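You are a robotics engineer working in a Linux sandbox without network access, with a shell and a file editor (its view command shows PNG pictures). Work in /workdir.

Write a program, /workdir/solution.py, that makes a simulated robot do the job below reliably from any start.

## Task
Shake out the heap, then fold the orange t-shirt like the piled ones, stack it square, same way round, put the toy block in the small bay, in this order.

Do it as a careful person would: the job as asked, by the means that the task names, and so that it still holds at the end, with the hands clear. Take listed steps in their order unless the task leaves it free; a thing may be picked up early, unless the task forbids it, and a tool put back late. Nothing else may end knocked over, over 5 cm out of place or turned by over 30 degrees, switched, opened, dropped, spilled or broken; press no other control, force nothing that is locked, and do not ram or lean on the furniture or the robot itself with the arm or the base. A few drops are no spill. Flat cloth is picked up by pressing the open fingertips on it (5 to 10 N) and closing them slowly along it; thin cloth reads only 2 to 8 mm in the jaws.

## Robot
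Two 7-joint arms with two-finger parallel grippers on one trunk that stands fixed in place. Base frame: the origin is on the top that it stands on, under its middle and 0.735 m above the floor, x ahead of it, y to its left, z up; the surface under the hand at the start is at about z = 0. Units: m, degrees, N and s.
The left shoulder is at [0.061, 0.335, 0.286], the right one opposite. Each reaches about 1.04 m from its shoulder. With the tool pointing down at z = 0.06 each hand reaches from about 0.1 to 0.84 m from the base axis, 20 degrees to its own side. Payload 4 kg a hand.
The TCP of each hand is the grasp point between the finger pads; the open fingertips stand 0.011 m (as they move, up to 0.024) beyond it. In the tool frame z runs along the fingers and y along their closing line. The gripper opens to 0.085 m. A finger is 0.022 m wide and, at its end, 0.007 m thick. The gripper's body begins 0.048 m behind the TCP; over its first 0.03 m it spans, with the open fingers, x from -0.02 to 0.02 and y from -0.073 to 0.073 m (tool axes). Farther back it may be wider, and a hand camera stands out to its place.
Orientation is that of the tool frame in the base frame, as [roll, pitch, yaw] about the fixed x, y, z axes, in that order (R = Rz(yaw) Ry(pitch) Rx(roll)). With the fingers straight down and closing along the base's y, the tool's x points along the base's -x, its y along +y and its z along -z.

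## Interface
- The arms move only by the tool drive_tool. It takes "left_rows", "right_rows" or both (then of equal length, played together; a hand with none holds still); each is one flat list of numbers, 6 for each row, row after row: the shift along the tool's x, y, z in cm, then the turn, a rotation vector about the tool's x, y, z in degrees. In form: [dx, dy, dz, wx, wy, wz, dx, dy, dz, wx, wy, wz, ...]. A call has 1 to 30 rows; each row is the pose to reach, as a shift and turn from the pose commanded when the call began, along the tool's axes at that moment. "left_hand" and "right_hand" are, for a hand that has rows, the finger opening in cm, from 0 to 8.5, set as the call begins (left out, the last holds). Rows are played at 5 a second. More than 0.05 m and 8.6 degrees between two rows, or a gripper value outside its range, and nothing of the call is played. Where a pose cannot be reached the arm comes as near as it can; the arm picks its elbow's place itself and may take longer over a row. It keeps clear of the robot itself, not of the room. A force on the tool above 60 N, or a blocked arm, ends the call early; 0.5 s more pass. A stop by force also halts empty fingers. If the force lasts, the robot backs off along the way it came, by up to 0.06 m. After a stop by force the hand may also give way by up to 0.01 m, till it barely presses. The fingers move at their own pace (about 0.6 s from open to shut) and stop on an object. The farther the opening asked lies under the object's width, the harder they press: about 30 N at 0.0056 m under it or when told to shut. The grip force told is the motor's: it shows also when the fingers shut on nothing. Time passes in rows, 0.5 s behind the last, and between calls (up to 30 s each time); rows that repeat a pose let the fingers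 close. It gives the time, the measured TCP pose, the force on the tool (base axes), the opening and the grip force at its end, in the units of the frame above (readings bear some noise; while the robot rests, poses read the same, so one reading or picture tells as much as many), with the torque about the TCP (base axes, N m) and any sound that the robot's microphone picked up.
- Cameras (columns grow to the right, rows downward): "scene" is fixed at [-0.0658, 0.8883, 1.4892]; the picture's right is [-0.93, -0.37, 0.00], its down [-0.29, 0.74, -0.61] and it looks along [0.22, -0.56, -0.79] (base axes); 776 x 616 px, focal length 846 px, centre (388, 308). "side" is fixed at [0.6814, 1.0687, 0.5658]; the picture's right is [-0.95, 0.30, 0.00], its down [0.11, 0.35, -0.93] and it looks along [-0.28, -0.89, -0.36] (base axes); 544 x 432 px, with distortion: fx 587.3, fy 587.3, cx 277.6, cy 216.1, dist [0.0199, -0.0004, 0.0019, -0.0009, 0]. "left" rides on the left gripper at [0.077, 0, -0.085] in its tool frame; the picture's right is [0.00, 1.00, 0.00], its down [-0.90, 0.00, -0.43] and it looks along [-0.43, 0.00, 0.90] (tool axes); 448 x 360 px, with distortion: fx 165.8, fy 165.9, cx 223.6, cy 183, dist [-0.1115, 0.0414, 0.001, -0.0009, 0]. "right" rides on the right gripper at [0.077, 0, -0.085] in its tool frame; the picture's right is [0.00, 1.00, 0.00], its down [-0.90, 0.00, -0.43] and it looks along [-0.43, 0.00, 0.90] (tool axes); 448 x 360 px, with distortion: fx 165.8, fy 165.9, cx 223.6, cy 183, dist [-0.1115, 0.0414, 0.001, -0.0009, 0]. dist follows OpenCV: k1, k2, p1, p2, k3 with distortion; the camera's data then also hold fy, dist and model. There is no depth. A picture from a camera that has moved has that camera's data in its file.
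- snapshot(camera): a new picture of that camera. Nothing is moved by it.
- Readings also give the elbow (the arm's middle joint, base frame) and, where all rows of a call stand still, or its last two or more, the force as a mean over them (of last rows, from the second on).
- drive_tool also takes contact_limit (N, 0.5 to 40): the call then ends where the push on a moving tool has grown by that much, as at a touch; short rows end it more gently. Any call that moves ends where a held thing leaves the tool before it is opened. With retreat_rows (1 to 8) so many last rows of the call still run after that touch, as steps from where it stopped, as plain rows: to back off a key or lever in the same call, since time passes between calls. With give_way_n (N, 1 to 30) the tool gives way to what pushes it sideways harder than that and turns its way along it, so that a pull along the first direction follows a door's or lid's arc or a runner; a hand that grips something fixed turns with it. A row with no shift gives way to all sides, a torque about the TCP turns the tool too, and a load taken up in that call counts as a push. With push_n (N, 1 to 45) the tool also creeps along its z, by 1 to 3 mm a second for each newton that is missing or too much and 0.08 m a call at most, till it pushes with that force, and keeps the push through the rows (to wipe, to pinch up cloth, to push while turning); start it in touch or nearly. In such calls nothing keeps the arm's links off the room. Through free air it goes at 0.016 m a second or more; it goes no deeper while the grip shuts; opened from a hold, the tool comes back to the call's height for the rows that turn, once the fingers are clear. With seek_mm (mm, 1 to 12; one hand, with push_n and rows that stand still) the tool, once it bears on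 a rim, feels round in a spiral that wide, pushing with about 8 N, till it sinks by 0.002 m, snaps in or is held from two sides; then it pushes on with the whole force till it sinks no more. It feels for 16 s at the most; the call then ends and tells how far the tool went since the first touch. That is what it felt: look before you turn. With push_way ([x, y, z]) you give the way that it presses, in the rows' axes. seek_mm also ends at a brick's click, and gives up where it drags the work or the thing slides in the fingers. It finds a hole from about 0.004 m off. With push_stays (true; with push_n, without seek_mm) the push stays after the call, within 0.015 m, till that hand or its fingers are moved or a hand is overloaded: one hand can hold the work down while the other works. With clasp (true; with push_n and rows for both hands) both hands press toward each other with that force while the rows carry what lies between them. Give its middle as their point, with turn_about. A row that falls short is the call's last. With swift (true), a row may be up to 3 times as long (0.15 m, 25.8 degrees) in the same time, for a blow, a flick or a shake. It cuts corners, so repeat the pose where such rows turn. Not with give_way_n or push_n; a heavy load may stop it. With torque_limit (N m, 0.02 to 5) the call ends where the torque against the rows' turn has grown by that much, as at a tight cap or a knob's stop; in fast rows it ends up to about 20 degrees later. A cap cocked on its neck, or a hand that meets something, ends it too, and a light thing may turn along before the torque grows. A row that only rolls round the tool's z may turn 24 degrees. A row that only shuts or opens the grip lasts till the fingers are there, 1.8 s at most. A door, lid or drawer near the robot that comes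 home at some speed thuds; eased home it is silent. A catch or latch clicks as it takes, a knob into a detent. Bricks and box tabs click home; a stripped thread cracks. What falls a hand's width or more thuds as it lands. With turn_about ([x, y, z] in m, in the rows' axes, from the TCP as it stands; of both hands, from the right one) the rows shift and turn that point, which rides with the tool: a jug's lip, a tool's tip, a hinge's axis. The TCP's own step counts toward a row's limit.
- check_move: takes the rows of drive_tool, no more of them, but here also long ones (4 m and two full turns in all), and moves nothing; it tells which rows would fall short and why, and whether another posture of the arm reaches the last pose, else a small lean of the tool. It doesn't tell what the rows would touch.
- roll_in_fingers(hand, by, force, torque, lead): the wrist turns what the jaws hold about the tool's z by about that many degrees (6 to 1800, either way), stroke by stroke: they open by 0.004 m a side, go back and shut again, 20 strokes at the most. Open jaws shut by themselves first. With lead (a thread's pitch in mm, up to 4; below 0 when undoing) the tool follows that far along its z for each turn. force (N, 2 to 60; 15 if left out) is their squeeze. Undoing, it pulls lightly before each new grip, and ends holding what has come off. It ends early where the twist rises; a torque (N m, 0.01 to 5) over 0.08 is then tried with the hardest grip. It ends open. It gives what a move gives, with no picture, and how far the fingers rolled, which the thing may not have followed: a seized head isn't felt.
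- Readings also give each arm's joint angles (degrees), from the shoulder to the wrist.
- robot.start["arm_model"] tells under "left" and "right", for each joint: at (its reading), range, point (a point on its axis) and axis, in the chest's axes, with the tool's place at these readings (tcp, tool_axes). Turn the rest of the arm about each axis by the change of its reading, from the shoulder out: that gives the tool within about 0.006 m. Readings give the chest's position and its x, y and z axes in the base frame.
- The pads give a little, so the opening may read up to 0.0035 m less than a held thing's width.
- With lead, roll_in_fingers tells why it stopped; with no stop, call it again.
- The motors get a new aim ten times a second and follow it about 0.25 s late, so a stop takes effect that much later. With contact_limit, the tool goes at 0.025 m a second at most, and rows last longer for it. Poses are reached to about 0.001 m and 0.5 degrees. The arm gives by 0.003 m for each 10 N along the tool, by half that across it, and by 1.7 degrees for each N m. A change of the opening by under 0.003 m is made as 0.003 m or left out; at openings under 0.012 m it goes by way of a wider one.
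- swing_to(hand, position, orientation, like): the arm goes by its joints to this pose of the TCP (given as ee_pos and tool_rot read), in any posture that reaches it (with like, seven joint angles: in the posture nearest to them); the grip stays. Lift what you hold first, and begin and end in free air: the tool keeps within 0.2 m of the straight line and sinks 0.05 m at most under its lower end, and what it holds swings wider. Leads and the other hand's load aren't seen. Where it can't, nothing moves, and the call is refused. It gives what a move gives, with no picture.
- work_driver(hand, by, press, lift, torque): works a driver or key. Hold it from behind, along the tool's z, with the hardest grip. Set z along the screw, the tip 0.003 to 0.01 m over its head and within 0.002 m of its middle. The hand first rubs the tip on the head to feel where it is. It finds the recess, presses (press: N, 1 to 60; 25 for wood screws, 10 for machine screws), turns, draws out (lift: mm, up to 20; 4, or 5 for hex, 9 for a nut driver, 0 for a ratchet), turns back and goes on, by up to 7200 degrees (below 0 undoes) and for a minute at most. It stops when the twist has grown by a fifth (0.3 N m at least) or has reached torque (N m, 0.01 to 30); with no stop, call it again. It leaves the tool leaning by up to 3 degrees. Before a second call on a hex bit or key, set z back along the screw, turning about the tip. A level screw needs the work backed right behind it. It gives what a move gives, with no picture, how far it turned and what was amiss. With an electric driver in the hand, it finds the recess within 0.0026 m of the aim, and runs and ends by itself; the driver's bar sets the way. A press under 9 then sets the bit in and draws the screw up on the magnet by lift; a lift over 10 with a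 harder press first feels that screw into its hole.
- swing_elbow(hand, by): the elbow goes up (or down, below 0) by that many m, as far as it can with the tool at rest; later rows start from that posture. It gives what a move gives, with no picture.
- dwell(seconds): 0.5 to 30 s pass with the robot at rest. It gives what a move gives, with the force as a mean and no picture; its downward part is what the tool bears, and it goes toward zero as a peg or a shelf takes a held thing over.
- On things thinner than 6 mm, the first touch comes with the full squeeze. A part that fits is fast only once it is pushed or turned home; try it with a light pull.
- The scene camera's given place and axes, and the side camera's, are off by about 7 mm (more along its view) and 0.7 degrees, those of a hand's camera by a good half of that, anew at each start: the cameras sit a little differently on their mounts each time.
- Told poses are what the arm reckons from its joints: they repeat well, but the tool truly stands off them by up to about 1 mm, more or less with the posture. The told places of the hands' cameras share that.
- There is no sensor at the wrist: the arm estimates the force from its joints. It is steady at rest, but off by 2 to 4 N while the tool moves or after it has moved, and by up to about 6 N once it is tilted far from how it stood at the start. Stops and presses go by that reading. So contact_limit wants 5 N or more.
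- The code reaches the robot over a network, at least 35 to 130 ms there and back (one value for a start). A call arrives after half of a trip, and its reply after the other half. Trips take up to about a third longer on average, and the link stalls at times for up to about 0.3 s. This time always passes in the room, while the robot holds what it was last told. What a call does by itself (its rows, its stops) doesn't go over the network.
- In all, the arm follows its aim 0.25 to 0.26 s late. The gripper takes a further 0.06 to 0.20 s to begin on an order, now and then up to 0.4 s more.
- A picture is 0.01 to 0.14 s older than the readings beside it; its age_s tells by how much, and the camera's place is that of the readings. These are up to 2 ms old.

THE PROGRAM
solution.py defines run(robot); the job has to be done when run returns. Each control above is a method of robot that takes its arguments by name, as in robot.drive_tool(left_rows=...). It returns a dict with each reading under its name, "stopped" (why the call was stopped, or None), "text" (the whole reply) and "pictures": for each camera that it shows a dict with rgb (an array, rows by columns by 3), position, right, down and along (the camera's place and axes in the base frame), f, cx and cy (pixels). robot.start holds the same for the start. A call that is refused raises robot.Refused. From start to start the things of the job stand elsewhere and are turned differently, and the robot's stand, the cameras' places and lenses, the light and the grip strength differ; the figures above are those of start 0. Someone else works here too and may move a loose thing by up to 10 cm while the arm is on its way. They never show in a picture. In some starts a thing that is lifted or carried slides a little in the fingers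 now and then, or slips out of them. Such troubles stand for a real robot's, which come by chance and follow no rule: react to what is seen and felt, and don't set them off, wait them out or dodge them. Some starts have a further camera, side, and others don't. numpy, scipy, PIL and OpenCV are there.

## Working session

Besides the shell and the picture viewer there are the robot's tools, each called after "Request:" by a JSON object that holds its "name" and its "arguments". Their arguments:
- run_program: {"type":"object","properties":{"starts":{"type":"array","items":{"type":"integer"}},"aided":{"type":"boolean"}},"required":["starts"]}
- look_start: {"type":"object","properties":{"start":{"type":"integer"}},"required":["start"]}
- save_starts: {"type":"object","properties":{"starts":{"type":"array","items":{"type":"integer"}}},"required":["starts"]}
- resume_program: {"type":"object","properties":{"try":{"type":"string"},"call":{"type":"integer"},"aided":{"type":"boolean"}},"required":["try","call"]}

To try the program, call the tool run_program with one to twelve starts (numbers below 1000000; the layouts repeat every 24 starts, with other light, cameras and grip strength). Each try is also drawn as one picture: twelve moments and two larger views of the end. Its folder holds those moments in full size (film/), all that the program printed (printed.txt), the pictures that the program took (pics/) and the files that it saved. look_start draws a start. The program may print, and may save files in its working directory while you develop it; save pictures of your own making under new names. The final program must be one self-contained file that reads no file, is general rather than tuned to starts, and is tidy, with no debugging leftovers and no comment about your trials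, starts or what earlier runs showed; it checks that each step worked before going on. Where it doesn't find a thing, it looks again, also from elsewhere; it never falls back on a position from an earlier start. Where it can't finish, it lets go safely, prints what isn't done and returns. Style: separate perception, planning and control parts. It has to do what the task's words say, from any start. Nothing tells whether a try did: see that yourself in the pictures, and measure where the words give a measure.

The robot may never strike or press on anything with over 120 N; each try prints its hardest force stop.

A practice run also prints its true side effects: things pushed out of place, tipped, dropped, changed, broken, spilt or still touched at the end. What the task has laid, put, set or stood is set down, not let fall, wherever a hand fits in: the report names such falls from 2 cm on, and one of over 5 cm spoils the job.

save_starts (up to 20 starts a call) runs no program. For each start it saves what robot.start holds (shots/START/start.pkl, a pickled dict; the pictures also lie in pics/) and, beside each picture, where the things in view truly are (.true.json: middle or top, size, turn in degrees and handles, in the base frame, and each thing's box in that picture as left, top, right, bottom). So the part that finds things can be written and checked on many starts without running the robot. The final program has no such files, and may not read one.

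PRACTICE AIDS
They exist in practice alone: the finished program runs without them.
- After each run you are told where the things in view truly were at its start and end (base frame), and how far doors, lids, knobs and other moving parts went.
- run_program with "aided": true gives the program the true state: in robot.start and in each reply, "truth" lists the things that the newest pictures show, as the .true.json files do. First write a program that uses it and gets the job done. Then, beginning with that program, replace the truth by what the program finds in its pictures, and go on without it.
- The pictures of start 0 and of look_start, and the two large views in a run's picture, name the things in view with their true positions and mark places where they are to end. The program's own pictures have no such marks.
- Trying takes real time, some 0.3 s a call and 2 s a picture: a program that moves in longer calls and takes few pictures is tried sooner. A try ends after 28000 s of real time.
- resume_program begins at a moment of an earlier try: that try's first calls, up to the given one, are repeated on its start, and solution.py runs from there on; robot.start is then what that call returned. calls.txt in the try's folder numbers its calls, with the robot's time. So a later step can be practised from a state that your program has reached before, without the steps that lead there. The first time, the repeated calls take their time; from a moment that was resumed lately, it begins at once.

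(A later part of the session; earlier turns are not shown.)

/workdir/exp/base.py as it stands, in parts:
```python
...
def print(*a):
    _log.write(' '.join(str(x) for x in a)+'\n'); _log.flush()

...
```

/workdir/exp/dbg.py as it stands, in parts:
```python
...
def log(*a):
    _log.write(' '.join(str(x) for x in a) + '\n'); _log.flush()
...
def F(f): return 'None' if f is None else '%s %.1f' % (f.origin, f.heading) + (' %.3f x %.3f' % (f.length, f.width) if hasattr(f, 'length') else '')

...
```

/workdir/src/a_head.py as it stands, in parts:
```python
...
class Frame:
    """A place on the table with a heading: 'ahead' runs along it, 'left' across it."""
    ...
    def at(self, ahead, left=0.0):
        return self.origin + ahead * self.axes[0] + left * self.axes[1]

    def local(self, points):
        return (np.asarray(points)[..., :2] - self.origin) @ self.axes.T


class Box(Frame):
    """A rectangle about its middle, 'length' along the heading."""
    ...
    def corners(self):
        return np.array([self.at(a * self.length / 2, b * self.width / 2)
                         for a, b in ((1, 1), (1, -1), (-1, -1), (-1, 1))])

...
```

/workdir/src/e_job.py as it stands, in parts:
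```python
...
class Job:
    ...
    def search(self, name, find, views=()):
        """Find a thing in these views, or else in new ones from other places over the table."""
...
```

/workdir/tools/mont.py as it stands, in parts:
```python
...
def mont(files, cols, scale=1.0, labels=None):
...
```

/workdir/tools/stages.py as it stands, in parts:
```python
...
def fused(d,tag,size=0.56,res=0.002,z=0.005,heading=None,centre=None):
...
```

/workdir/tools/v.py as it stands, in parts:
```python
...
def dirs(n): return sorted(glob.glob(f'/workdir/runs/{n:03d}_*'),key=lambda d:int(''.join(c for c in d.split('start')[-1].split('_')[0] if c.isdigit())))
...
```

```bash
cd /workdir && cat > tools/fin.py <<'EOF'
"""python -m tools.fin RUN [cols]: the end state on the pile: measures and a montage"""
from tools.s import *
from tools.stages import fused
import re,ast
S=mod()
def info(d):
    txt=open(d+'/log.txt').read(); L=txt.split('\n')
    T=[l for l in L if l.startswith('  truth')]
    P=re.findall(r'pile true \[(.*?)\] (\S+)',txt); P=S.Frame(np.array(P[-1][0].split(),float),float(P[-1][1])) if P else None
    t=None
    if T:
        m=re.match(r'  truth (\[.*?\]) (\[\[.*?\]\]) (\[.*?\]) (\S+) (\S+) (.*)',T[-1]); t=[np.array(ast.literal_eval(x)) for x in m.groups()]
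    return txt,P,t
if __name__=='__main__':
  ims=[];lab=[]
  for d in dirs(int(sys.argv[1])):
    n=d.split('start')[-1]; txt,P,t=info(d); m=re.findall(r'= is_stacked (\w+) \[(.*?)\] (\S+) (\S+) x (\S+) all (\[.*?\]) widths (\[.*?\]) off (\[.*?\]) (\S+)',txt)
    if not m: print(n,'-'); continue
    m=m[-1]; row='%s %s %sx%s all %s w %s off %s %s'%(n,m[0][0],m[3][2:],m[4][2:],*[np.rint(1000*np.array(x[1:-1].split(),float)).astype(int) for x in m[5:8]],m[8])
    B=S.Frame(np.array(m[1].split(),float),float(m[2])); F=P or B
    if t: c=F.local(t[5])*1000; row+=' | box %s neck %s top %d open %.2f'%(' '.join('%d,%d'%tuple(q) for q in c),np.rint(F.local(t[2])*1000).astype(int),t[4]*1000,t[3])
    print(row)
    f=sorted(glob.glob(d+'/s5*_right.pkl'))[0 if len(sys.argv)>3 else -1]; res=0.0009
    for f in sorted(glob.glob(d+'/s5*_right.pkl')): name=os.path.basename(f).split('_')[0]
    o=fused(d,name,(0.29,0.26),res,0.06,F.heading,F.origin); H,W=o.shape[:2]
    for l,w,c in ((.217,.178,(0,255,255)),):
        q=F.local(S.Box(F.origin,F.heading,l,w).corners()); cv2.polylines(o,[np.c_[W/2-q[:,1]/res,H/2-q[:,0]/res].astype(np.int32)],True,c,1,cv2.LINE_AA)
    if t:
        for q,col in [(t[2],(0,255,0))]+[(q,(255,0,0)) for q in t[5]]:
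            a,b=F.local(q); cv2.circle(o,(int(W/2-b/res),int(H/2-a/res)),4,col,1,cv2.LINE_AA)
    ims.append(o); lab.append(n)
  cv2.imwrite('out/a.png',mont(ims,int(sys.argv[2]) if len(sys.argv)>2 else 4,1.0,lab))
EOF
python -m tools.fin 17; python -m tools.cyc 17 | grep . | cut -c1-420; grep -E 'SETBACK|REFUSED|CRASH|leant' runs/017*/log.txt | grep -v "  ! \['hardest" | cut -c10-260
```

```text
1447 T 231x190 all [242 209] w [163 172 181 204 205 200] off [3 0] -2.7 | box 101,91 -108,85 -110,-64 103,-112 neck [116   5] top 81 open 0.29
1465 T 208x180 all [222 195] w [165 167 178 187 189 193] off [0 6] 0.8 | box 87,95 -95,88 -102,-73 95,-87 neck [92  8] top 92 open 0.25
1490 T 207x185 all [224 195] w [166 174 181 189 188 192] off [8 3] 1.5 | box 97,90 -98,87 -95,-74 111,-92 neck [102  12] top 87 open 0.27
1516 T 214x178 all [233 197] w [167 167 175 184 186 188] off [-1  5] 0.5 | box 95,88 -105,88 -102,-79 104,-93 neck [105 -22] top 85 open 0.27
1542 T 209x182 all [221 194] w [176 176 180 184 186 192] off [-1  3] -1.3 | box -92,90 -103,-82 93,-95 96,88 neck [99 -1] top 83 open 0.26
1568 T 205x195 all [224 215] w [175 176 189 207 212 212] off [ 3 -2] -0.3 | box 84,97 -102,86 -96,-85 99,-111 neck [100 -11] top 81 open 0.28
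1607 -
1618 T 210x192 all [220 209] w [171 177 200 206 197 179] off [1 0] -0.2 | box 71,92 -95,87 -101,-72 97,-113 neck [103 -33] top 85 open 0.28
1645 T 197x176 all [221 194] w [164 168 170 179 188 193] off [ 3 -2] 1.2 | box -104,76 -91,-85 89,-95 86,81 neck [84  3] top 93 open 0.24
1671 T 221x188 all [230 208] w [164 166 182 200 206 196] off [0 2] -2.4 | box 81,93 -101,87 -101,-74 109,-97 neck [113 -22] top 90 open 0.28
1697 T 212x179 all [228 196] w [162 166 174 186 192 196] off [0 5] 1.4 | box 84,96 -106,86 -103,-75 99,-92 neck [99 11] top 84 open 0.26
1724 T 208x185 all [220 208] w [165 167 182 193 206 207] off [7 0] -1.7 | box 98,91 -93,88 -101,-76 94,-104 neck [101   2] top 80 open 0.27
1447 [F L138 t-17] heap!18.8 3.2/3.2 [F L282 t-8] flap 3.2/3.2 hem54,38 [T L400 t0] 3.2/2.8 2.1/2.8 7.1/3.7 7.6/6.4 24.8/40.0
1465 [F L141 t-28] heap 2.4/2.4 [F L276 t-5] flap 2.0/2.0 hem60,41 [T L383 t-1] 2.0/2.4 2.4/2.7 4.1/4.4 6.8/6.5 39.9/19.6
1490 [F L133 t-18] heap 3.2/3.2 [F L285 t-6] flap 2.4/2.8 hem26,38 [T L385 t0] 2.8/2.4 2.4/2.8 3.6/4.0 6.4/6.8 25.2/40.0
1516 [F L132 t1] heap 2.3/3.3 [F L276 t-2] flap 3.3/3.3 hem17,41 [T L394 t1] 3.3/2.3 2.3/2.6 3.3/3.6 5.9/6.9 39.9/20.1
1542 [F L141 t-32] heap 3.0/3.0 <SETBACK spread stopped in row 7 (left hand): the force on the tool pas> [F L277 t-6] flap 2.2/3.3 hem42,29 [T L400 t-2] 3.3/1.9 2.2/2.2 8.1/4.1 6.3/4.8 6.3/6.3 25.2/40.0
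1568 [F L138 t-25] heap 3.2/3.2 [F L275 t-5] flap 0.0/4.1 3.2/4.1 hem59,44 [T L397 t3] 2.4/2.4 2.4/3.2 4.1/6.5 8.0/7.1 39.9/19.6 39.9/20.4
1607 [F L127 t0] heap 2.5/2.7 [F L270 t-3] flap 4.5/2.5 hem43,46 [T L393 t-0] 2.0/2.0 <REFUSED swing_to {'hand': 'right', 'position': [0.4565, 0.4369, 0.0609> <REFUSED swing_to {'hand': 'right', 'position': [0.4565, 0.4369, 0.0609> <REFUSED swing_to {'hand': 'right', 'position': [0.4565, 0.4369, 0.1451> 0.0/2.7 0.0/2.7 0.0/2.7 0.0/2.7 0.0/2.7 0.0/2.7 0.0/2.7 0.0/2.7 0.0/2.7 0.0/2.7 0.0/2.7 0.0/2.7 0.0/3.2 0.0/3.2 0.0
1618 [F L123 t28] heap 2.7/2.7 [F L283 t-6] flap 1.7/2.7 hem45,34 [T L399 t0] 2.4/2.7 2.4/2.4 4.1/5.1 6.5/6.1 40.1/20.4
1645 [F L153 t-28] heap 2.9/2.5 [F L280 t-6] flap 2.5/2.5 hem44,35 [T L384 t-0] 2.5/2.9 2.9/2.1 3.2/6.5 6.5/6.5 25.3/40.1
1671 [F L184 t16] heap 3.2/3.2 [F L289 t-5] flap 2.7/3.6 hem47,41 [T L390 t1] 2.7/2.3 2.7/2.3 7.6/4.4 6.3/7.6 39.9/19.5
1697 [F L137 t-32] heap 3.2/2.7 [F L282 t-3] flap 0.0/3.2 8.4/3.2 <SETBACK spread stopped in row 3 (left hand): the held thing left the t> hem0,0 [F L299 t-2] flap 2.7/6.0 hem58,62 [T L398 t1] 2.4/2.7 2.4/2.7 5.2/4.0 6.0/6.4 24.8/40.0
1724 [F L135 t-26] heap 2.1/2.8 [F L273 t-6] flap 3.2/3.5 hem20,49 [T L400 t-0] 2.8/2.4 2.8/2.4 3.5/7.3 5.9/6.3 24.8/39.9
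start1447/log.txt:SETBACK fold_side stopped in row 8 (left hand): the force on the tool passed its limit at 68 N (the readings are from after the stop); the commanded pose is now the measured one
start1542/log.txt:SETBACK spread stopped in row 7 (left hand): the force on the tool passed its limit at 65 N (the readings are from after the stop); the commanded pose is now the measured one
start1542/log.txt:SETBACK fold_in_half stopped in row 3 (left hand): the held thing left the tool; the commanded pose is now the measured one
start1568/log.txt:SETBACK put_block_away a hand fell short of its path
start1568/log.txt:SETBACK is_tidy a hand fell short of its path
start1607/log.txt:SETBACK fold_side a hand fell short of its path
start1607/log.txt:   REFUSED swing_to {'hand': 'right', 'position': [0.4565, 0.4369, 0.0609], 'like': [56.074231997078414, 70.50187966840528, 0.0, 45.33477680031712, -39.04368140864528, 31.767739819582346, 17.244174150856622], 'orientation': [-149.6, 
start1607/log.txt:   REFUSED swing_to {'hand': 'right', 'position': [0.4565, 0.4369, 0.0609], 'like': [56.074231997078414, 70.50187966840528, 0.0, 45.33477680031712, -39.04368140864528, 31.767739819582346, 17.244174150856622], 'orientation': [-149.6, 
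start1607/log.txt:   REFUSED swing_to {'hand': 'right', 'position': [0.4565, 0.4369, 0.14514007640022722], 'like': [56.074231997078414, 64.43387357043636, 0.0, 42.94509960044916, -32.05984351969082, 38.665831547300655, 8.71645440952247], 'orientation'
start1607/log.txt:SETBACK fold_side the fingers got no firm hold
start1607/log.txt:SETBACK fold_side the fingers got no firm hold
start1607/log.txt:SETBACK fold_side the fingers got no firm hold
start1607/log.txt:SETBACK fold_side the fingers got no firm hold
start1645/log.txt:SETBACK fold_in_half a hand fell short of its path
start1697/log.txt:SETBACK spread stopped in row 3 (left hand): the held thing left the tool; the commanded pose is now the measured one
```

View /workdir/out/a.png

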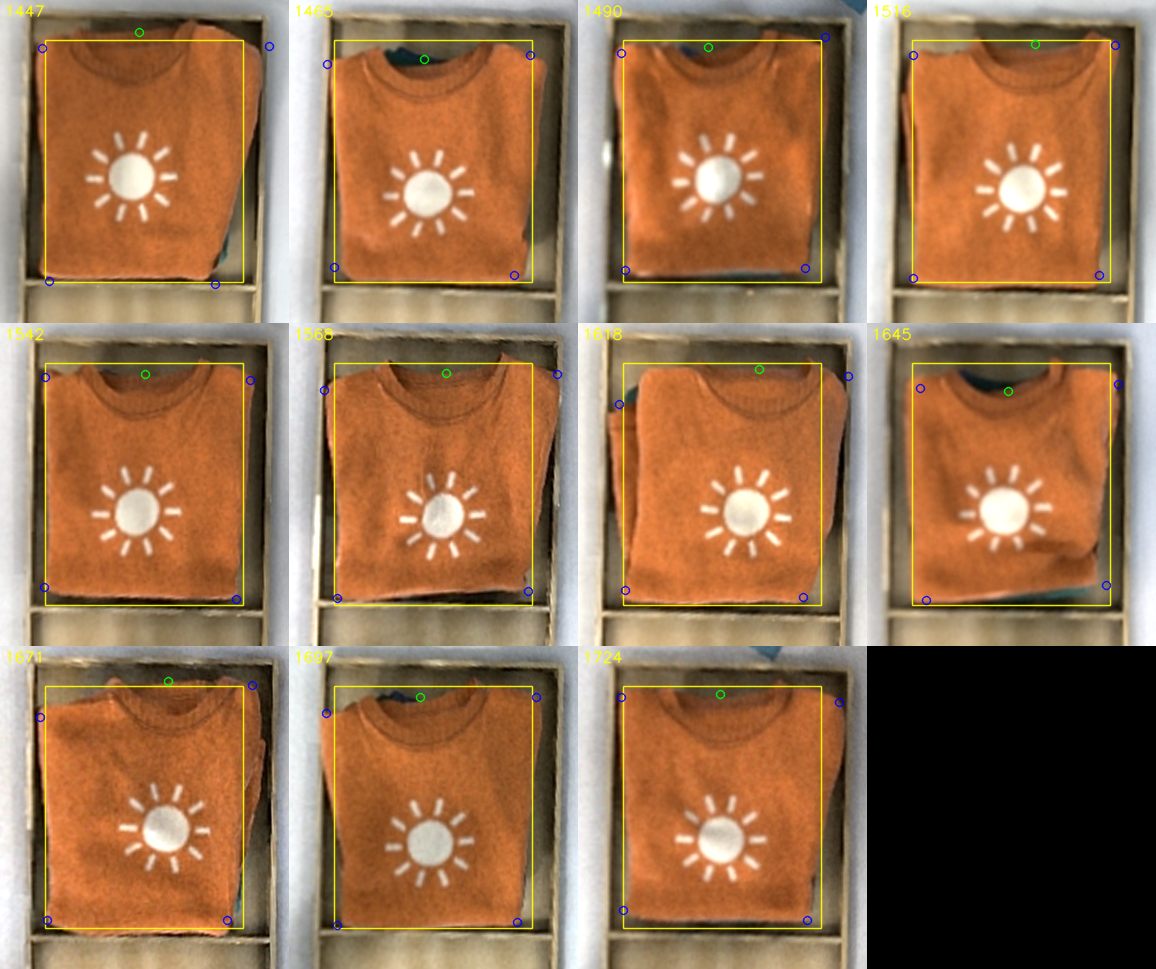

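```bash
cd /workdir && for s in 1447 1542; do grep -m1 -B15 'SETBACK' runs/017_start$s/log.txt | cut -c1-260; echo; done; grep -h -A3 "#.*swing_to" runs/017_start1516/log.txt | head -8 | cut -c1-200; grep -c swing_to runs/017*/log.txt | tr '\n' ' '
```

```text
side strain 8.7
     l 99:2,22 87:3,19 74:5,16 62:6,12 50:-1,14 50:-1,14 50:-1,14 50:-1,14 50:-1,14* 50:2,11 50:6,8 50:10,5 50:14,1 50:10,5 50:7,8 50:7,8 50:7,8 50:7,8 50:14,2
     r -44:-2,6 -20:-2,4 2:-2,13 26:4,15 50:13,15 50:6,8 50:6,8 50:6,8 50:6,8* 50:10,4 50:13,15 50:9,19 50:5,22 50:-5,17 50:-9,21 50:-9,21 50:-9,21 50:-9,21 50:-17,27
   #55 drive_tool 8 {'left_hand': 3.5, 'right_hand': 3.5} t 139.6 real 3 None
      l [0.2237, 0.1869, 0.2516] [0.6, -0.7, 1.7] w 0.0352 0.0 [  77    2   18  120   13   74 -151]
      r [0.3709, 0.1344, 0.2498] [-0.8, -1.3, -0.2] w 0.0352 0.0 [ 53  35  -1  69  -4  74 -74]
      off [ 0.1  0.1 -0. ] [ 0.1  0.2 -0.2]
   #56 drive_tool 8 {'left_hand': 3.5, 'right_hand': 3.5} t 142.0 real 3 None
      l [0.1182, 0.1611, 0.1467] [1.3, -0.2, 2.3] w 0.0352 0.0 [  94    7   13  138    8   47 -150]
      r [0.3244, 0.2571, 0.1455] [0.5, -1.5, -0.6] w 0.0352 0.1 [ 59  44 -10  75   6  46 -42]
      off [-0.1 -0.1  0.4] [ 0.1  0.3 -0.8]
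   #57 drive_tool 8 {'left_hand': 3.5, 'right_hand': 3.5} t 144.1 real 6 stopped in row 8 (left hand): the force on the tool passed its limit at 68 N (the readings are from after the stop); the commanded pose is now the measured one
      l [0.0682, 0.1483, 0.0572] [0.5, -1.0, 2.7] w 0.0389 0.0 [  87   27    3  140   -6   29 -129]
      r [0.3014, 0.3229, 0.0435] [-0.9, 0.1, -1.1] w 0.0352 0.0 [ 67  61 -10  57  15  54 -29]
      ! ['stops so far: 1, the hardest at 68 N', 'stopped in row 8 (left hand): the force on the tool passed its limit at 68 N (the readings are from after the stop); the commanded pose is now the measured one']
SETBACK fold_side stopped in row 8 (left hand): the force on the tool passed its limit at 68 N (the readings are from after the stop); the commanded pose is now the measured one

   #25 drive_tool 9 {'swift': True} t 57.6 real 63 None
      l [0.6217, 0.3404, 0.3296] [0.4, -0.8, 0.3] w 0.0022 34.6 [  6  21   6  80   4  60 -88]
      r [0.7337, -0.0964, 0.3207] [-1.7, 0.1, -2.5] w 0.003 34.9 [ 24  27   5  99 -21  -6 -72]
      off [ 0.1  0.8 -0.5] [0.2 0.  0.2]
   #26 drive_tool 7 {} t 59.7 real 31 None
      l [0.4994, 0.3048, 0.1955] [1.4, -0.2, 1.2] w 0.0022 35.0 [ 11  17   6 110   4  41 -94]
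      r [0.6212, -0.1288, 0.1951] [1.0, 2.7, 0.7] w 0.0022 35.2 [ 35  34  24  87 -18  46 -80]
      off [-0.1  0.2 -0.1] [-0.4 -0.3  0.5]
   #27 swing_to 0 {'hand': 'right', 'position': [0.6215988501526097, -0.12849984432132885, 0.19459203001597453], 'like': [20.999465523527714, 32.85697382196441, 0.0, 85.59017640530674, 2.1566665247000656, 44.13567576121387, -96.31734667684827], 'orientation': 
      l [0.4996, 0.3046, 0.1954] [1.5, -0.6, 1.5] w 0.0022 34.5 [ 11  17   6 110   4  41 -94]
      r [0.6219, -0.1286, 0.1948] [0.4, 0.1, -1.1] w 0.0022 35.2 [ 21  33   1  86   1  44 -94]
   #28 drive_tool 7 {} t 63.7 real 38 stopped in row 7 (left hand): the force on the tool passed its limit at 65 N (the readings are from after the stop); the commanded pose is now the measured one
      l [0.3559, 0.2515, 0.0618] [-0.2, 0.3, -0.6] w 0.0022 34.8 [  37   28   14  132   12   22 -121]
      r [0.472, -0.1719, 0.0388] [2.1, -1.0, -1.6] w 0.0022 35.0 [ 22  39   1 108  -1  32 -94]
      ! ['stops so far: 1, the hardest at 65 N', 'stopped in row 7 (left hand): the force on the tool passed its limit at 65 N (the readings are from after the stop); the commanded pose is now the measured one']
SETBACK spread stopped in row 7 (left hand): the force on the tool passed its limit at 65 N (the readings are from after the stop); the commanded pose is now the measured one

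   #1 swing_to 0 {'hand': 'left', 'position': [0.4706, 0.2716, 0.2677], 'like': [8.798711755775209, 16.678632528852724, 0.0, 94.17727724715616, 5.565970692561154e-15, 69.14409022399114, 171.2012882442
      l [0.4703, 0.2714, 0.2676] [3.0, 1.6, -1.5] w 0.0851 0.1 [  6  17  -2  94   1  69 172]
      r [0.4525, -0.0804, 0.268] [-0.3, 0.1, 0.1] w 0.0851 0.1 [ 57  26  38  86 -16  74 163]
   #2 swing_to 0 {'hand': 'right', 'position': [0.4525, -0.0804, 0.2681], 'like': [32.88946493132458, 23.402704412028946, 0.0, 84.111399067358, -0.2330358801426568, 72.46101228110506, 147.080538828631
      l [0.4702, 0.2715, 0.2675] [2.8, 1.5, -1.6] w 0.0851 0.0 [  6  17  -2  94   1  69 172]
      r [0.4522, -0.0805, 0.2684] [-0.3, 0.1, 1.2] w 0.0851 0.1 [ 31  23  -1  84   0  73 147]
sv strain 0.0
--
runs/017_start1447/log.txt:20 runs/017_start1465/log.txt:16 runs/017_start1490/log.txt:18 runs/017_start1516/log.txt:7 runs/017_start1542/log.txt:13 runs/017_start1568/log.txt:22 runs/017_start1607/log.txt:10 runs/017_start1618/log.txt:12 runs/017_start1645/log.txt:14 runs/017_start1671/log.txt:16 runs/017_start1697/log.txt:15 runs/017_start1724/log.txt:15 
```

```bash
cd /workdir && for s in 1568 1645 1607; do grep -m1 -B13 'SETBACK' runs/017_start$s/log.txt | cut -c1-330; echo; done; grep -m1 REFUSED runs/017_start1607/log.txt | cut -c230-
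```

```text
      r [0.4163, -0.5165, 0.2837] [0.1, -2.0, 1.8] w 0.0196 0.1 [-32  15  -6  94   2  72  27]
      off [-0.4 -0.7  0.1] [ 0.4 -0.3 -0.3]
   #128 drive_tool 10 {} t 277.2 real 4 None
      l [0.1667, -0.2347, 0.0817] [-0.7, 0.1, -0.5] w 0.0399 21.2 [ 93  43  22  92 -26  38  23]
      r [0.4163, -0.5165, 0.2837] [0.1, -2.0, 1.7] w 0.0196 0.1 [-32  15  -6  94   2  72  27]
      off [-0.7  0.4 -0.1] [ 0.4 -0.3 -0.3]
   #129 swing_to 0 {'hand': 'left', 'position': [0.1674021686601855, -0.23509504086989466, 0.08176257101660668], 'like': [79.19465592557111, 42.406968316570214, 0.0, 90.06095595075203, -0.7521538589941003, 35.54226196547564, 2.6694757794941495], 'orientation': [-179.99999999999997, -11.999999999999991, -81.29802576942784]} t 279
      l [0.1674, -0.235, 0.0819] [0.2, 1.1, -1.3] w 0.0399 21.2 [78 42 -1 91  0 35  2]
      r [0.4163, -0.5165, 0.2837] [0.1, -1.9, 1.7] w 0.0196 0.2 [-32  15  -6  94   2  72  27]
   #130 drive_tool 9 {} t 280.6 real 2 None
      l [0.1771, -0.2979, 0.0823] [-0.7, 0.0, -0.7] w 0.0399 21.3 [79 49 -1 76  0 43  2]
      r [0.4163, -0.5166, 0.2837] [0.1, -2.0, 1.6] w 0.0196 0.1 [-32  15  -6  94   2  71  27]
      ! ["left hand out of reach, approached as far as the arm can: row 3 (row 3: the arm would meet the robot's body; short by 0.03 m and 5.0 degrees)"]
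SETBACK put_block_away a hand fell short of its path

      off [ 1.4 -1.   3.1] [1.8 0.2 3.7]
   #76 drive_tool 10 {} t 160.5 real 40 None
      l [0.4313, 0.0268, 0.1689] [0.0, 1.1, 0.7] w 0.0032 41.6 [  39   29   -1   95    1   54 -100]
      r [0.3679, -0.0776, 0.1708] [-0.5, -0.8, 0.2] w 0.0055 31.5 [ -27   32  -78  134 -102  -24  131]
      off [0.3 0.3 0.3] [-0.2 -0.3 -0.1]
   #77 swing_elbow 0 {'hand': 'right', 'by': 0.2} t 162.5 real 24 None
      l [0.431, 0.027, 0.169] [-0.4, 1.2, 0.8] w 0.0032 41.6 [  39   29    0   95    1   53 -100]
      r [0.3679, -0.0775, 0.1707] [0.1, 0.0, 1.5] w 0.0055 30.6 [ -18   20  -59  134 -131   -9  159]
      ! ['right hand out of reach, approached as far as the arm can: row 1']
   #78 drive_tool 9 {} t 165.8 real 39 None
      l [0.6152, -0.0746, 0.0424] [-0.6, 0.8, 2.5] w 0.0032 42.1 [ 30  73  -4  29  -6  82 -91]
      r [0.5443, -0.1757, 0.0761] [0.5, -1.0, 0.7] w 0.0055 31.4 [ -29  107 -123   99  -87  -99  175]
      ! ['right hand out of reach, approached as far as the arm can: row 9 (row 9: joint 7 at its end (1 is at the shoulder); short by 0.039 m and 6.0 degrees)']
SETBACK fold_in_half a hand fell short of its path

      r [0.3866, 0.4987, 0.0261] [0.1, -1.9, 2.5] w 0.002 32.9 [ 86  78  30  46  11  19 -53]
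      off [ 0.2 -1.5  3.5] [1.8 0.9 4.2]
   #48 drive_tool 10 {} t 108.5 real 24 None
      l [0.2957, 0.2175, 0.1135] [-0.7, 1.5, 0.4] w 0.0015 32.8 [ 38  20  12 128  -2  43 -95]
      r [0.456, 0.4393, 0.0625] [0.3, -1.3, -2.3] w 0.002 33.1 [ 40  80 -42  41  -1  33   9]
      off [ 0.1 -0.1 -0.7] [-0.6 -0.1  0.5]
   #49 swing_to 0 {'hand': 'right', 'position': [0.4565919589105435, 0.4394361812540445, 0.06201311412912112], 'like': [51.36510547885463, 75.18077118510016, 0.0, 39.71310913517828, -56.976179437333535, 42.25968367196377, 30.52155074586929], 'orientation': [-136.40687232985024, -27.23064618091909, 34.51287023314746]} t 112.1 rea
      l [0.2958, 0.2179, 0.1137] [-1.3, 0.7, 0.1] w 0.0015 33.1 [ 38  20  12 128  -2  43 -95]
      r [0.4562, 0.4394, 0.0621] [-1.1, -1.2, -1.1] w 0.002 33.2 [ 50  74  -2  42 -56  41  32]
   #50 drive_tool 9 {} t 115.3 real 26 None
      l [0.3011, 0.2117, 0.1092] [-1.6, -0.4, 0.4] w 0.0015 32.3 [ 38  21  12 126  -2  43 -96]
      r [0.4565, 0.4369, 0.0609] [-0.7, -1.3, -2.1] w 0.002 32.3 [ 47  72 -26  46   1  27  -3]
      ! ['left hand out of reach, approached as far as the arm can: row 2 (row 2: the arm would meet the other arm; short by 0.009 m and 1.0 degrees)']
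SETBACK fold_side a hand fell short of its path

.6, -31.099999999999987, 36.899999999999984]} it found no way there; nothing moved
```

```bash
cd /workdir && grep -m1 -A3 'heap strain' runs/017_start1542/log.txt | cut -c1-900; grep '= survey' runs/017_start1542/log.txt runs/017_start1447/log.txt; grep -m1 -A16 'SETBACK spread' runs/017_start1542/log.txt | cut -c1-200; grep -h MOVED runs/017*/log.txt | grep -v '0.025\]' ; sed -n 1,12p runs/017_start1542/calls.txt | cut -c1-200; ls runs/017_start1542 runs/017_start1542/film | head -60 | tr '\n' ' '
```

```text
heap strain 3.0
     l 88:-1,-10 85:-2,-12 83:-3,-15 83:-3,-15 83:-3,-15 83:-3,-15 83:-3,-15 83:-3,-15 83:-3,-15* 83:-3,-15 84:3,-8 85:8,-2 86:4,5 86:4,5 86:4,5 86:4,5 86:9,6 86:-1,7 86:9,6 86:9,6 86:9,6 86:19,6 86:19,6 86:19,6 86:19,6 86:16,5 86:13,4 86:11,3 86:8,2 86:6,11 86:1,10 86:1,10 86:1,10 86:1,20 86:1,10
     r -56:7,7 -23:22,1 10:20,4 10:20,4 10:20,4 10:20,4 10:20,4 10:20,4 10:20,4* 10:20,4 -17:18,4 -45:16,4 -74:14,4 -74:14,4 -74:14,4 -74:14,4 -74:19,6 -74:19,6 -74:19,6 -74:19,6 -74:29,8 -74:38,11 -74:58,17 -74:58,17 -74:58,17 -74:36,10 -74:23,7 -74:11,3 -74:8,2 -74:5,1 -74:0,0 -74:0,0 -74:0,0 -74:0,0 -74:0,0
   #17 drive_tool 9 {} t 39.3 real 3 None
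runs/017_start1542/log.txt:= survey None cal [-2.406 -0.652  8.33 ] [ 0.904  3.524 -5.299] wall [ 0.877 -0.195] 0.4 side -0.627 block [0.377 0.295] 23.2 0.031 x 0.039 pile [ 0.425 -0.452] -0.0 0.210 x 0.171 tray [ 0.399 -0.454] 177.8 0.358 x 0.247 laid [0.685 0.084] 12.0 pile true [ 0.427 -0.45 ] -1.0 pile err [-0.002 -0.002] 1.0 bay err [ 0.004 -0.001] cpu 9.0
runs/017_start1447/log.txt:= survey None cal [-3.598 -2.298 -0.761] [ 4.502  0.403 -7.789] wall [0.724 0.162] 45.3 side -0.111 block [0.021 0.134] 66.3 0.037 x 0.029 pile [ 0.561 -0.294] 50.3 0.206 x 0.171 tray [ 0.546 -0.316] -131.4 0.356 x 0.246 laid [0.483 0.27 ] 54.0 pile true [ 0.563 -0.292] 50.0 pile err [-0.003  0.   ] 0.3 bay err [0.003 0.004] cpu 9.7
SETBACK spread stopped in row 7 (left hand): the force on the tool passed its limit at 65 N (the readings are from after the stop); the commanded pose is now the measured one
   #29 drive_tool 1 {} t 64.5 real 17 None
      l [0.357, 0.2508, 0.0629] [0.6, 0.8, -0.2] w 0.0022 34.1 [  37   28   14  132   12   22 -121]
      r [0.4725, -0.1717, 0.0393] [2.3, -0.8, -1.2] w 0.0022 35.3 [ 22  39   1 108  -1  32 -94]
      ! ['stops so far: 1, the hardest at 65 N']
      off [ 1.1 -0.7  1.1] [0.5 0.2 0.5]
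   #30 drive_tool 3 {'contact_limit': 8} t 65.9 real 26 None
      l [0.3573, 0.2503, 0.043] [1.0, -0.2, 1.7] w 0.0022 34.9 [  37   31   15  133   12   18 -122]
      r [0.4724, -0.1717, 0.0393] [2.3, -0.8, -1.2] w 0.0022 35.1 [ 22  39   1 108  -1  32 -94]
      ! ['stops so far: 1, the hardest at 65 N']
      off [ 1.4 -1.2  1.2] [0.4 0.2 0.5]
   #31 drive_tool 1 {'left_hand': 3.0, 'right_hand': 3.0} t 67.1 real 13 None
      l [0.3571, 0.2505, 0.0429] [0.6, 0.8, 1.3] w 0.0303 0.0 [  37   31   15  133   12   18 -122]
      r [0.4725, -0.1717, 0.0393] [2.0, -0.9, -1.5] w 0.0303 0.1 [ 22  39   1 108  -1  32 -94]
      ! ['stops so far: 1, the hardest at 65 N']
      off [ 1.2 -1.   1.1] [0.5 0.2 0.5]
   #32 drive_tool 3 {} t 68.4 real 11 None
  MOVED toy block [0.02, 0.149, 0.02] [0.024, 0.142, 0.02] -175.0 90
  MOVED toy block [0.385, 0.291, 0.02] [0.367, 0.3, 0.02] -49.0 90
  MOVED toy block [0.314, 0.282, 0.02] [0.288, 0.259, 0.02] -55.0 0
  MOVED toy block [0.289, 0.259, 0.02] [0.16, -0.262, 0.02] 22.0 90
1 2.5 s swing_to
2 6.4 s swing_to
3 9.0 s drive_tool
4 11.5 s drive_tool
5 13.8 s drive_tool
6 16.1 s swing_to
7 18.2 s swing_to
8 20.5 s drive_tool
9 22.9 s drive_tool
10 22.9 s snapshot
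11 23.0 s snapshot
12 25.8 s drive_tool
runs/017_start1542: block_right.pkl blockb_right.pkl calls.txt film film.png log.txt pics printed.txt s1_left.pkl s1_right.pkl s1b_left.pkl s1b_right.pkl s1c_left.pkl s1c_right.pkl s3_left.pkl s3_right.pkl s3b_left.pkl s3b_right.pkl s4_left.pkl s4_right.pkl s4b_left.pkl s4b_right.pkl s5_right.pkl s6_right.pkl solution.py stack_right.pkl sv_left.pkl sv_right.pkl svb_right.pkl  runs/017_start1542/film: 00_0s.png 01_18s.png 02_42s.png 03_54s.png 04_73s.png 05_91s.png 06_111s.png 07_135s.png 08_164s.png 09_184s.png 10_217s.png 11_246s.png 
```

```bash
cd /workdir && cat > tools/seq.py <<'EOF'
"""python -m tools.seq RUN starts..: open shirt, one side folded, strip and packet, side by side"""
from tools.s import *
from tools.stages import fused
import re,ast
S=mod()
def looks(d):
    out=[];truth=None;name=None
    for l in open(d+'/log.txt'):
        if l.startswith('  truth'):
            m=re.match(r'  truth (\[.*?\]) (\[\[.*?\]\]) (\[.*?\]) (\S+) (\S+) (.*)',l); truth=[np.array(ast.literal_eval(x)) for x in m.groups()]
        if ' snap ' in l: name=l.split()[-1].split('_')[0]
        if re.match(r'= is_(spread True|narrow|halved)',l): out.append((l.strip(),name,truth))
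    return out
if __name__=='__main__':
  ims=[];lab=[];res=0.0016
  for d in dirs(int(sys.argv[1])):
    n=d.split('start')[-1]
    if sys.argv[2:] and n not in sys.argv[2:]: continue
    Ls=looks(d); m=re.search(r'True \[(.*?)\] (\S+)',Ls[0][0]); F=S.Frame(np.array(m[1].split(),float),float(m[2])); row=[]; seen=set()
    for l,name,t in Ls:
        if name in seen: continue
        seen.add(name); k=len(row); w=(0.52,0.42,0.3,0.3)[min(k,3)]; c=F.at(-0.2,-0.06*(k==1))
        o=fused(d,name,(0.5,w),res,(0.004,0.006,0.008,0.02)[min(k,3)],F.heading,c); H,W=o.shape[:2]; G=S.Frame(c,F.heading)
        for s in (1,-1):
            x=int(W/2-G.local(F.at(0,s*0.09))[1]/res); cv2.line(o,(x,0),(x,H),(0,255,255),1)
        for q,col in [(t[2],(0,255,0))]+[(q,(255,0,0)) for q in t[1][:2]]+[(q,(255,255,0)) for q in t[1][2:]]:
            a,b=G.local(q); cv2.circle(o,(int(W/2-b/res),int(H/2-a/res)),3,col,1,cv2.LINE_AA)
        row.append(o)
    o=np.hstack(row[:4]); ims.append(cv2.copyMakeBorder(o,0,0,0,max(0,965-o.shape[1]),cv2.BORDER_CONSTANT)[:,:965]); lab.append(n)
  cv2.imwrite('out/a.png',mont(ims,2,1.0,lab))
EOF
python -m tools.seq 17 1465 1490 1516 1568 1618 1671 1697 1724
```

```text
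(no output)
```

View /workdir/out/a.png

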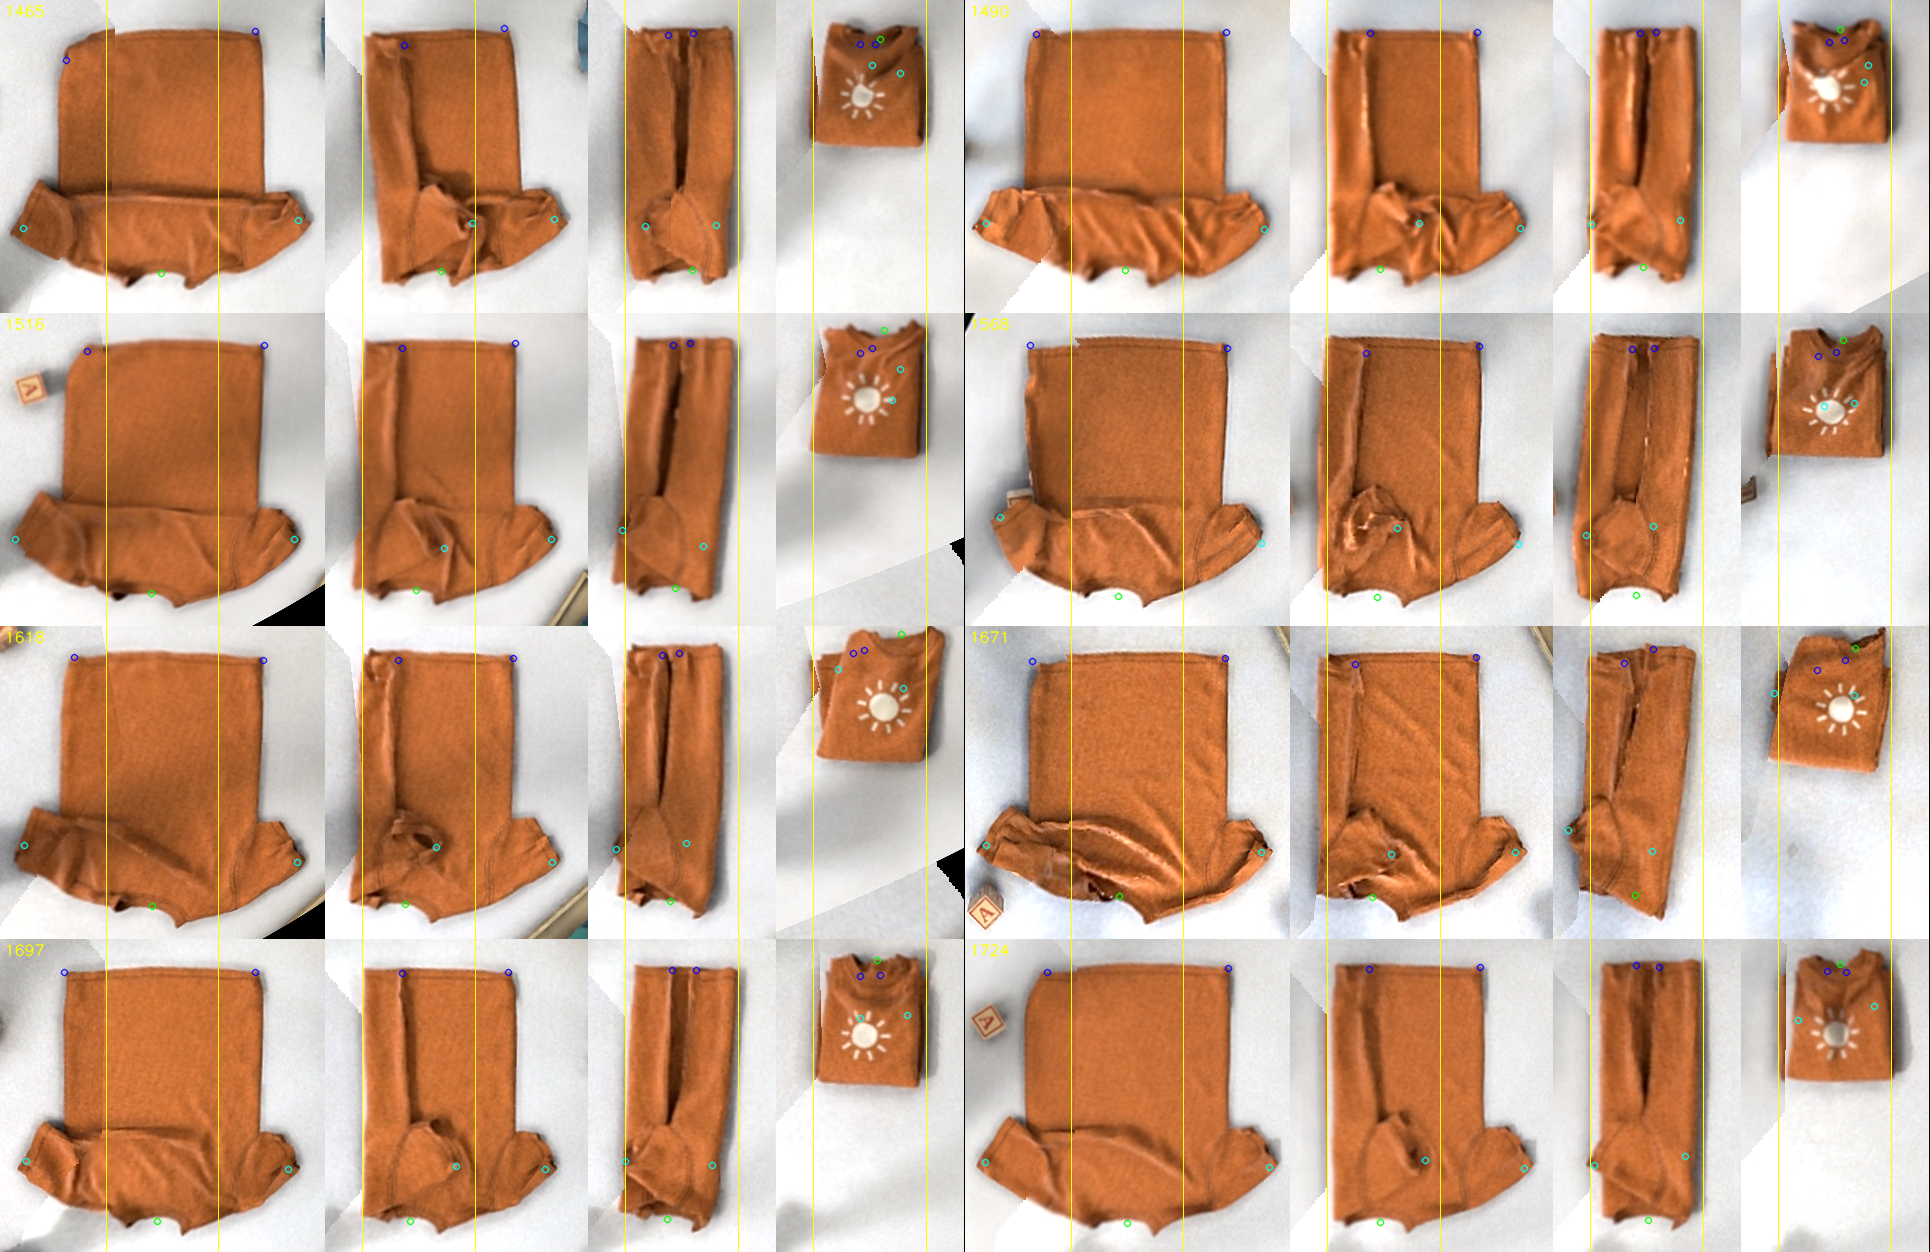

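```bash
cd /workdir && python - <<'EOF'
from tools.seq import *
for d in dirs(17):
    Ls=looks(d); print(d.split('start')[-1],[ (l.split()[1][3:7],int(1000*t[4]),float(t[3])) for l,n,t in Ls][:8])
ims=[]
for s in (1465,1490,1516,1568,1618,1724):
    p=pk(f'runs/017_start{s}/s6_right.pkl'); ims.append(rgb(p,(640,514),1.3))
cv2.imwrite('out/a.png',mont(ims,3,1.0,list(map(str,(1465,1490,1516,1568,1618,1724)))))
im=cv2.imread('runs/017_start1490/film.png'); print(im.shape); cv2.imwrite('out/b.png',im[im.shape[0]*55//100:])
EOF
```

```text
1447 [('spre', 31, 0.92), ('narr', 31, 0.92), ('narr', 31, 0.92), ('narr', 34, 0.69), ('narr', 36, 0.43), ('halv', 36, 0.43), ('halv', 43, 0.23), ('halv', 43, 0.23)]
1465 [('spre', 33, 0.91), ('narr', 33, 0.91), ('narr', 44, 0.66), ('narr', 38, 0.44), ('halv', 38, 0.44), ('halv', 52, 0.23), ('halv', 52, 0.23)]
1490 [('spre', 30, 0.91), ('narr', 30, 0.91), ('narr', 32, 0.68), ('narr', 34, 0.44), ('halv', 34, 0.44), ('halv', 56, 0.22), ('halv', 56, 0.22)]
1516 [('spre', 34, 0.93), ('narr', 34, 0.93), ('narr', 30, 0.71), ('narr', 35, 0.46), ('halv', 35, 0.46), ('halv', 41, 0.25), ('halv', 41, 0.25)]
1542 [('spre', 28, 0.95), ('narr', 28, 0.95), ('narr', 27, 0.69), ('narr', 32, 0.48), ('halv', 32, 0.48), ('halv', 34, 0.46), ('halv', 38, 0.25), ('halv', 38, 0.25)]
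1568 [('spre', 54, 0.91), ('narr', 54, 0.91), ('narr', 36, 0.73), ('narr', 31, 0.49), ('halv', 31, 0.49), ('halv', 43, 0.25), ('halv', 43, 0.25)]
1607 [('spre', 28, 0.93), ('narr', 28, 0.93), ('narr', 35, 0.76), ('narr', 35, 0.77), ('narr', 35, 0.77), ('narr', 35, 0.77), ('narr', 35, 0.77)]
1618 [('spre', 28, 0.93), ('narr', 28, 0.93), ('narr', 38, 0.7), ('narr', 39, 0.44), ('halv', 39, 0.44), ('halv', 44, 0.26), ('halv', 44, 0.26)]
1645 [('spre', 31, 0.91), ('narr', 31, 0.91), ('narr', 33, 0.68), ('narr', 36, 0.44), ('halv', 36, 0.44), ('halv', 58, 0.23), ('halv', 58, 0.23)]
1671 [('spre', 30, 0.91), ('narr', 30, 0.91), ('narr', 31, 0.72), ('narr', 36, 0.44), ('halv', 36, 0.44), ('halv', 41, 0.25), ('halv', 41, 0.25)]
1697 [('spre', 31, 0.92), ('narr', 31, 0.92), ('narr', 37, 0.69), ('narr', 37, 0.45), ('halv', 37, 0.45), ('halv', 45, 0.24), ('halv', 45, 0.24)]
1724 [('spre', 29, 0.94), ('narr', 29, 0.94), ('narr', 25, 0.71), ('narr', 35, 0.45), ('halv', 35, 0.45), ('halv', 48, 0.23), ('halv', 48, 0.23)]
(1000, 1280, 3)
```

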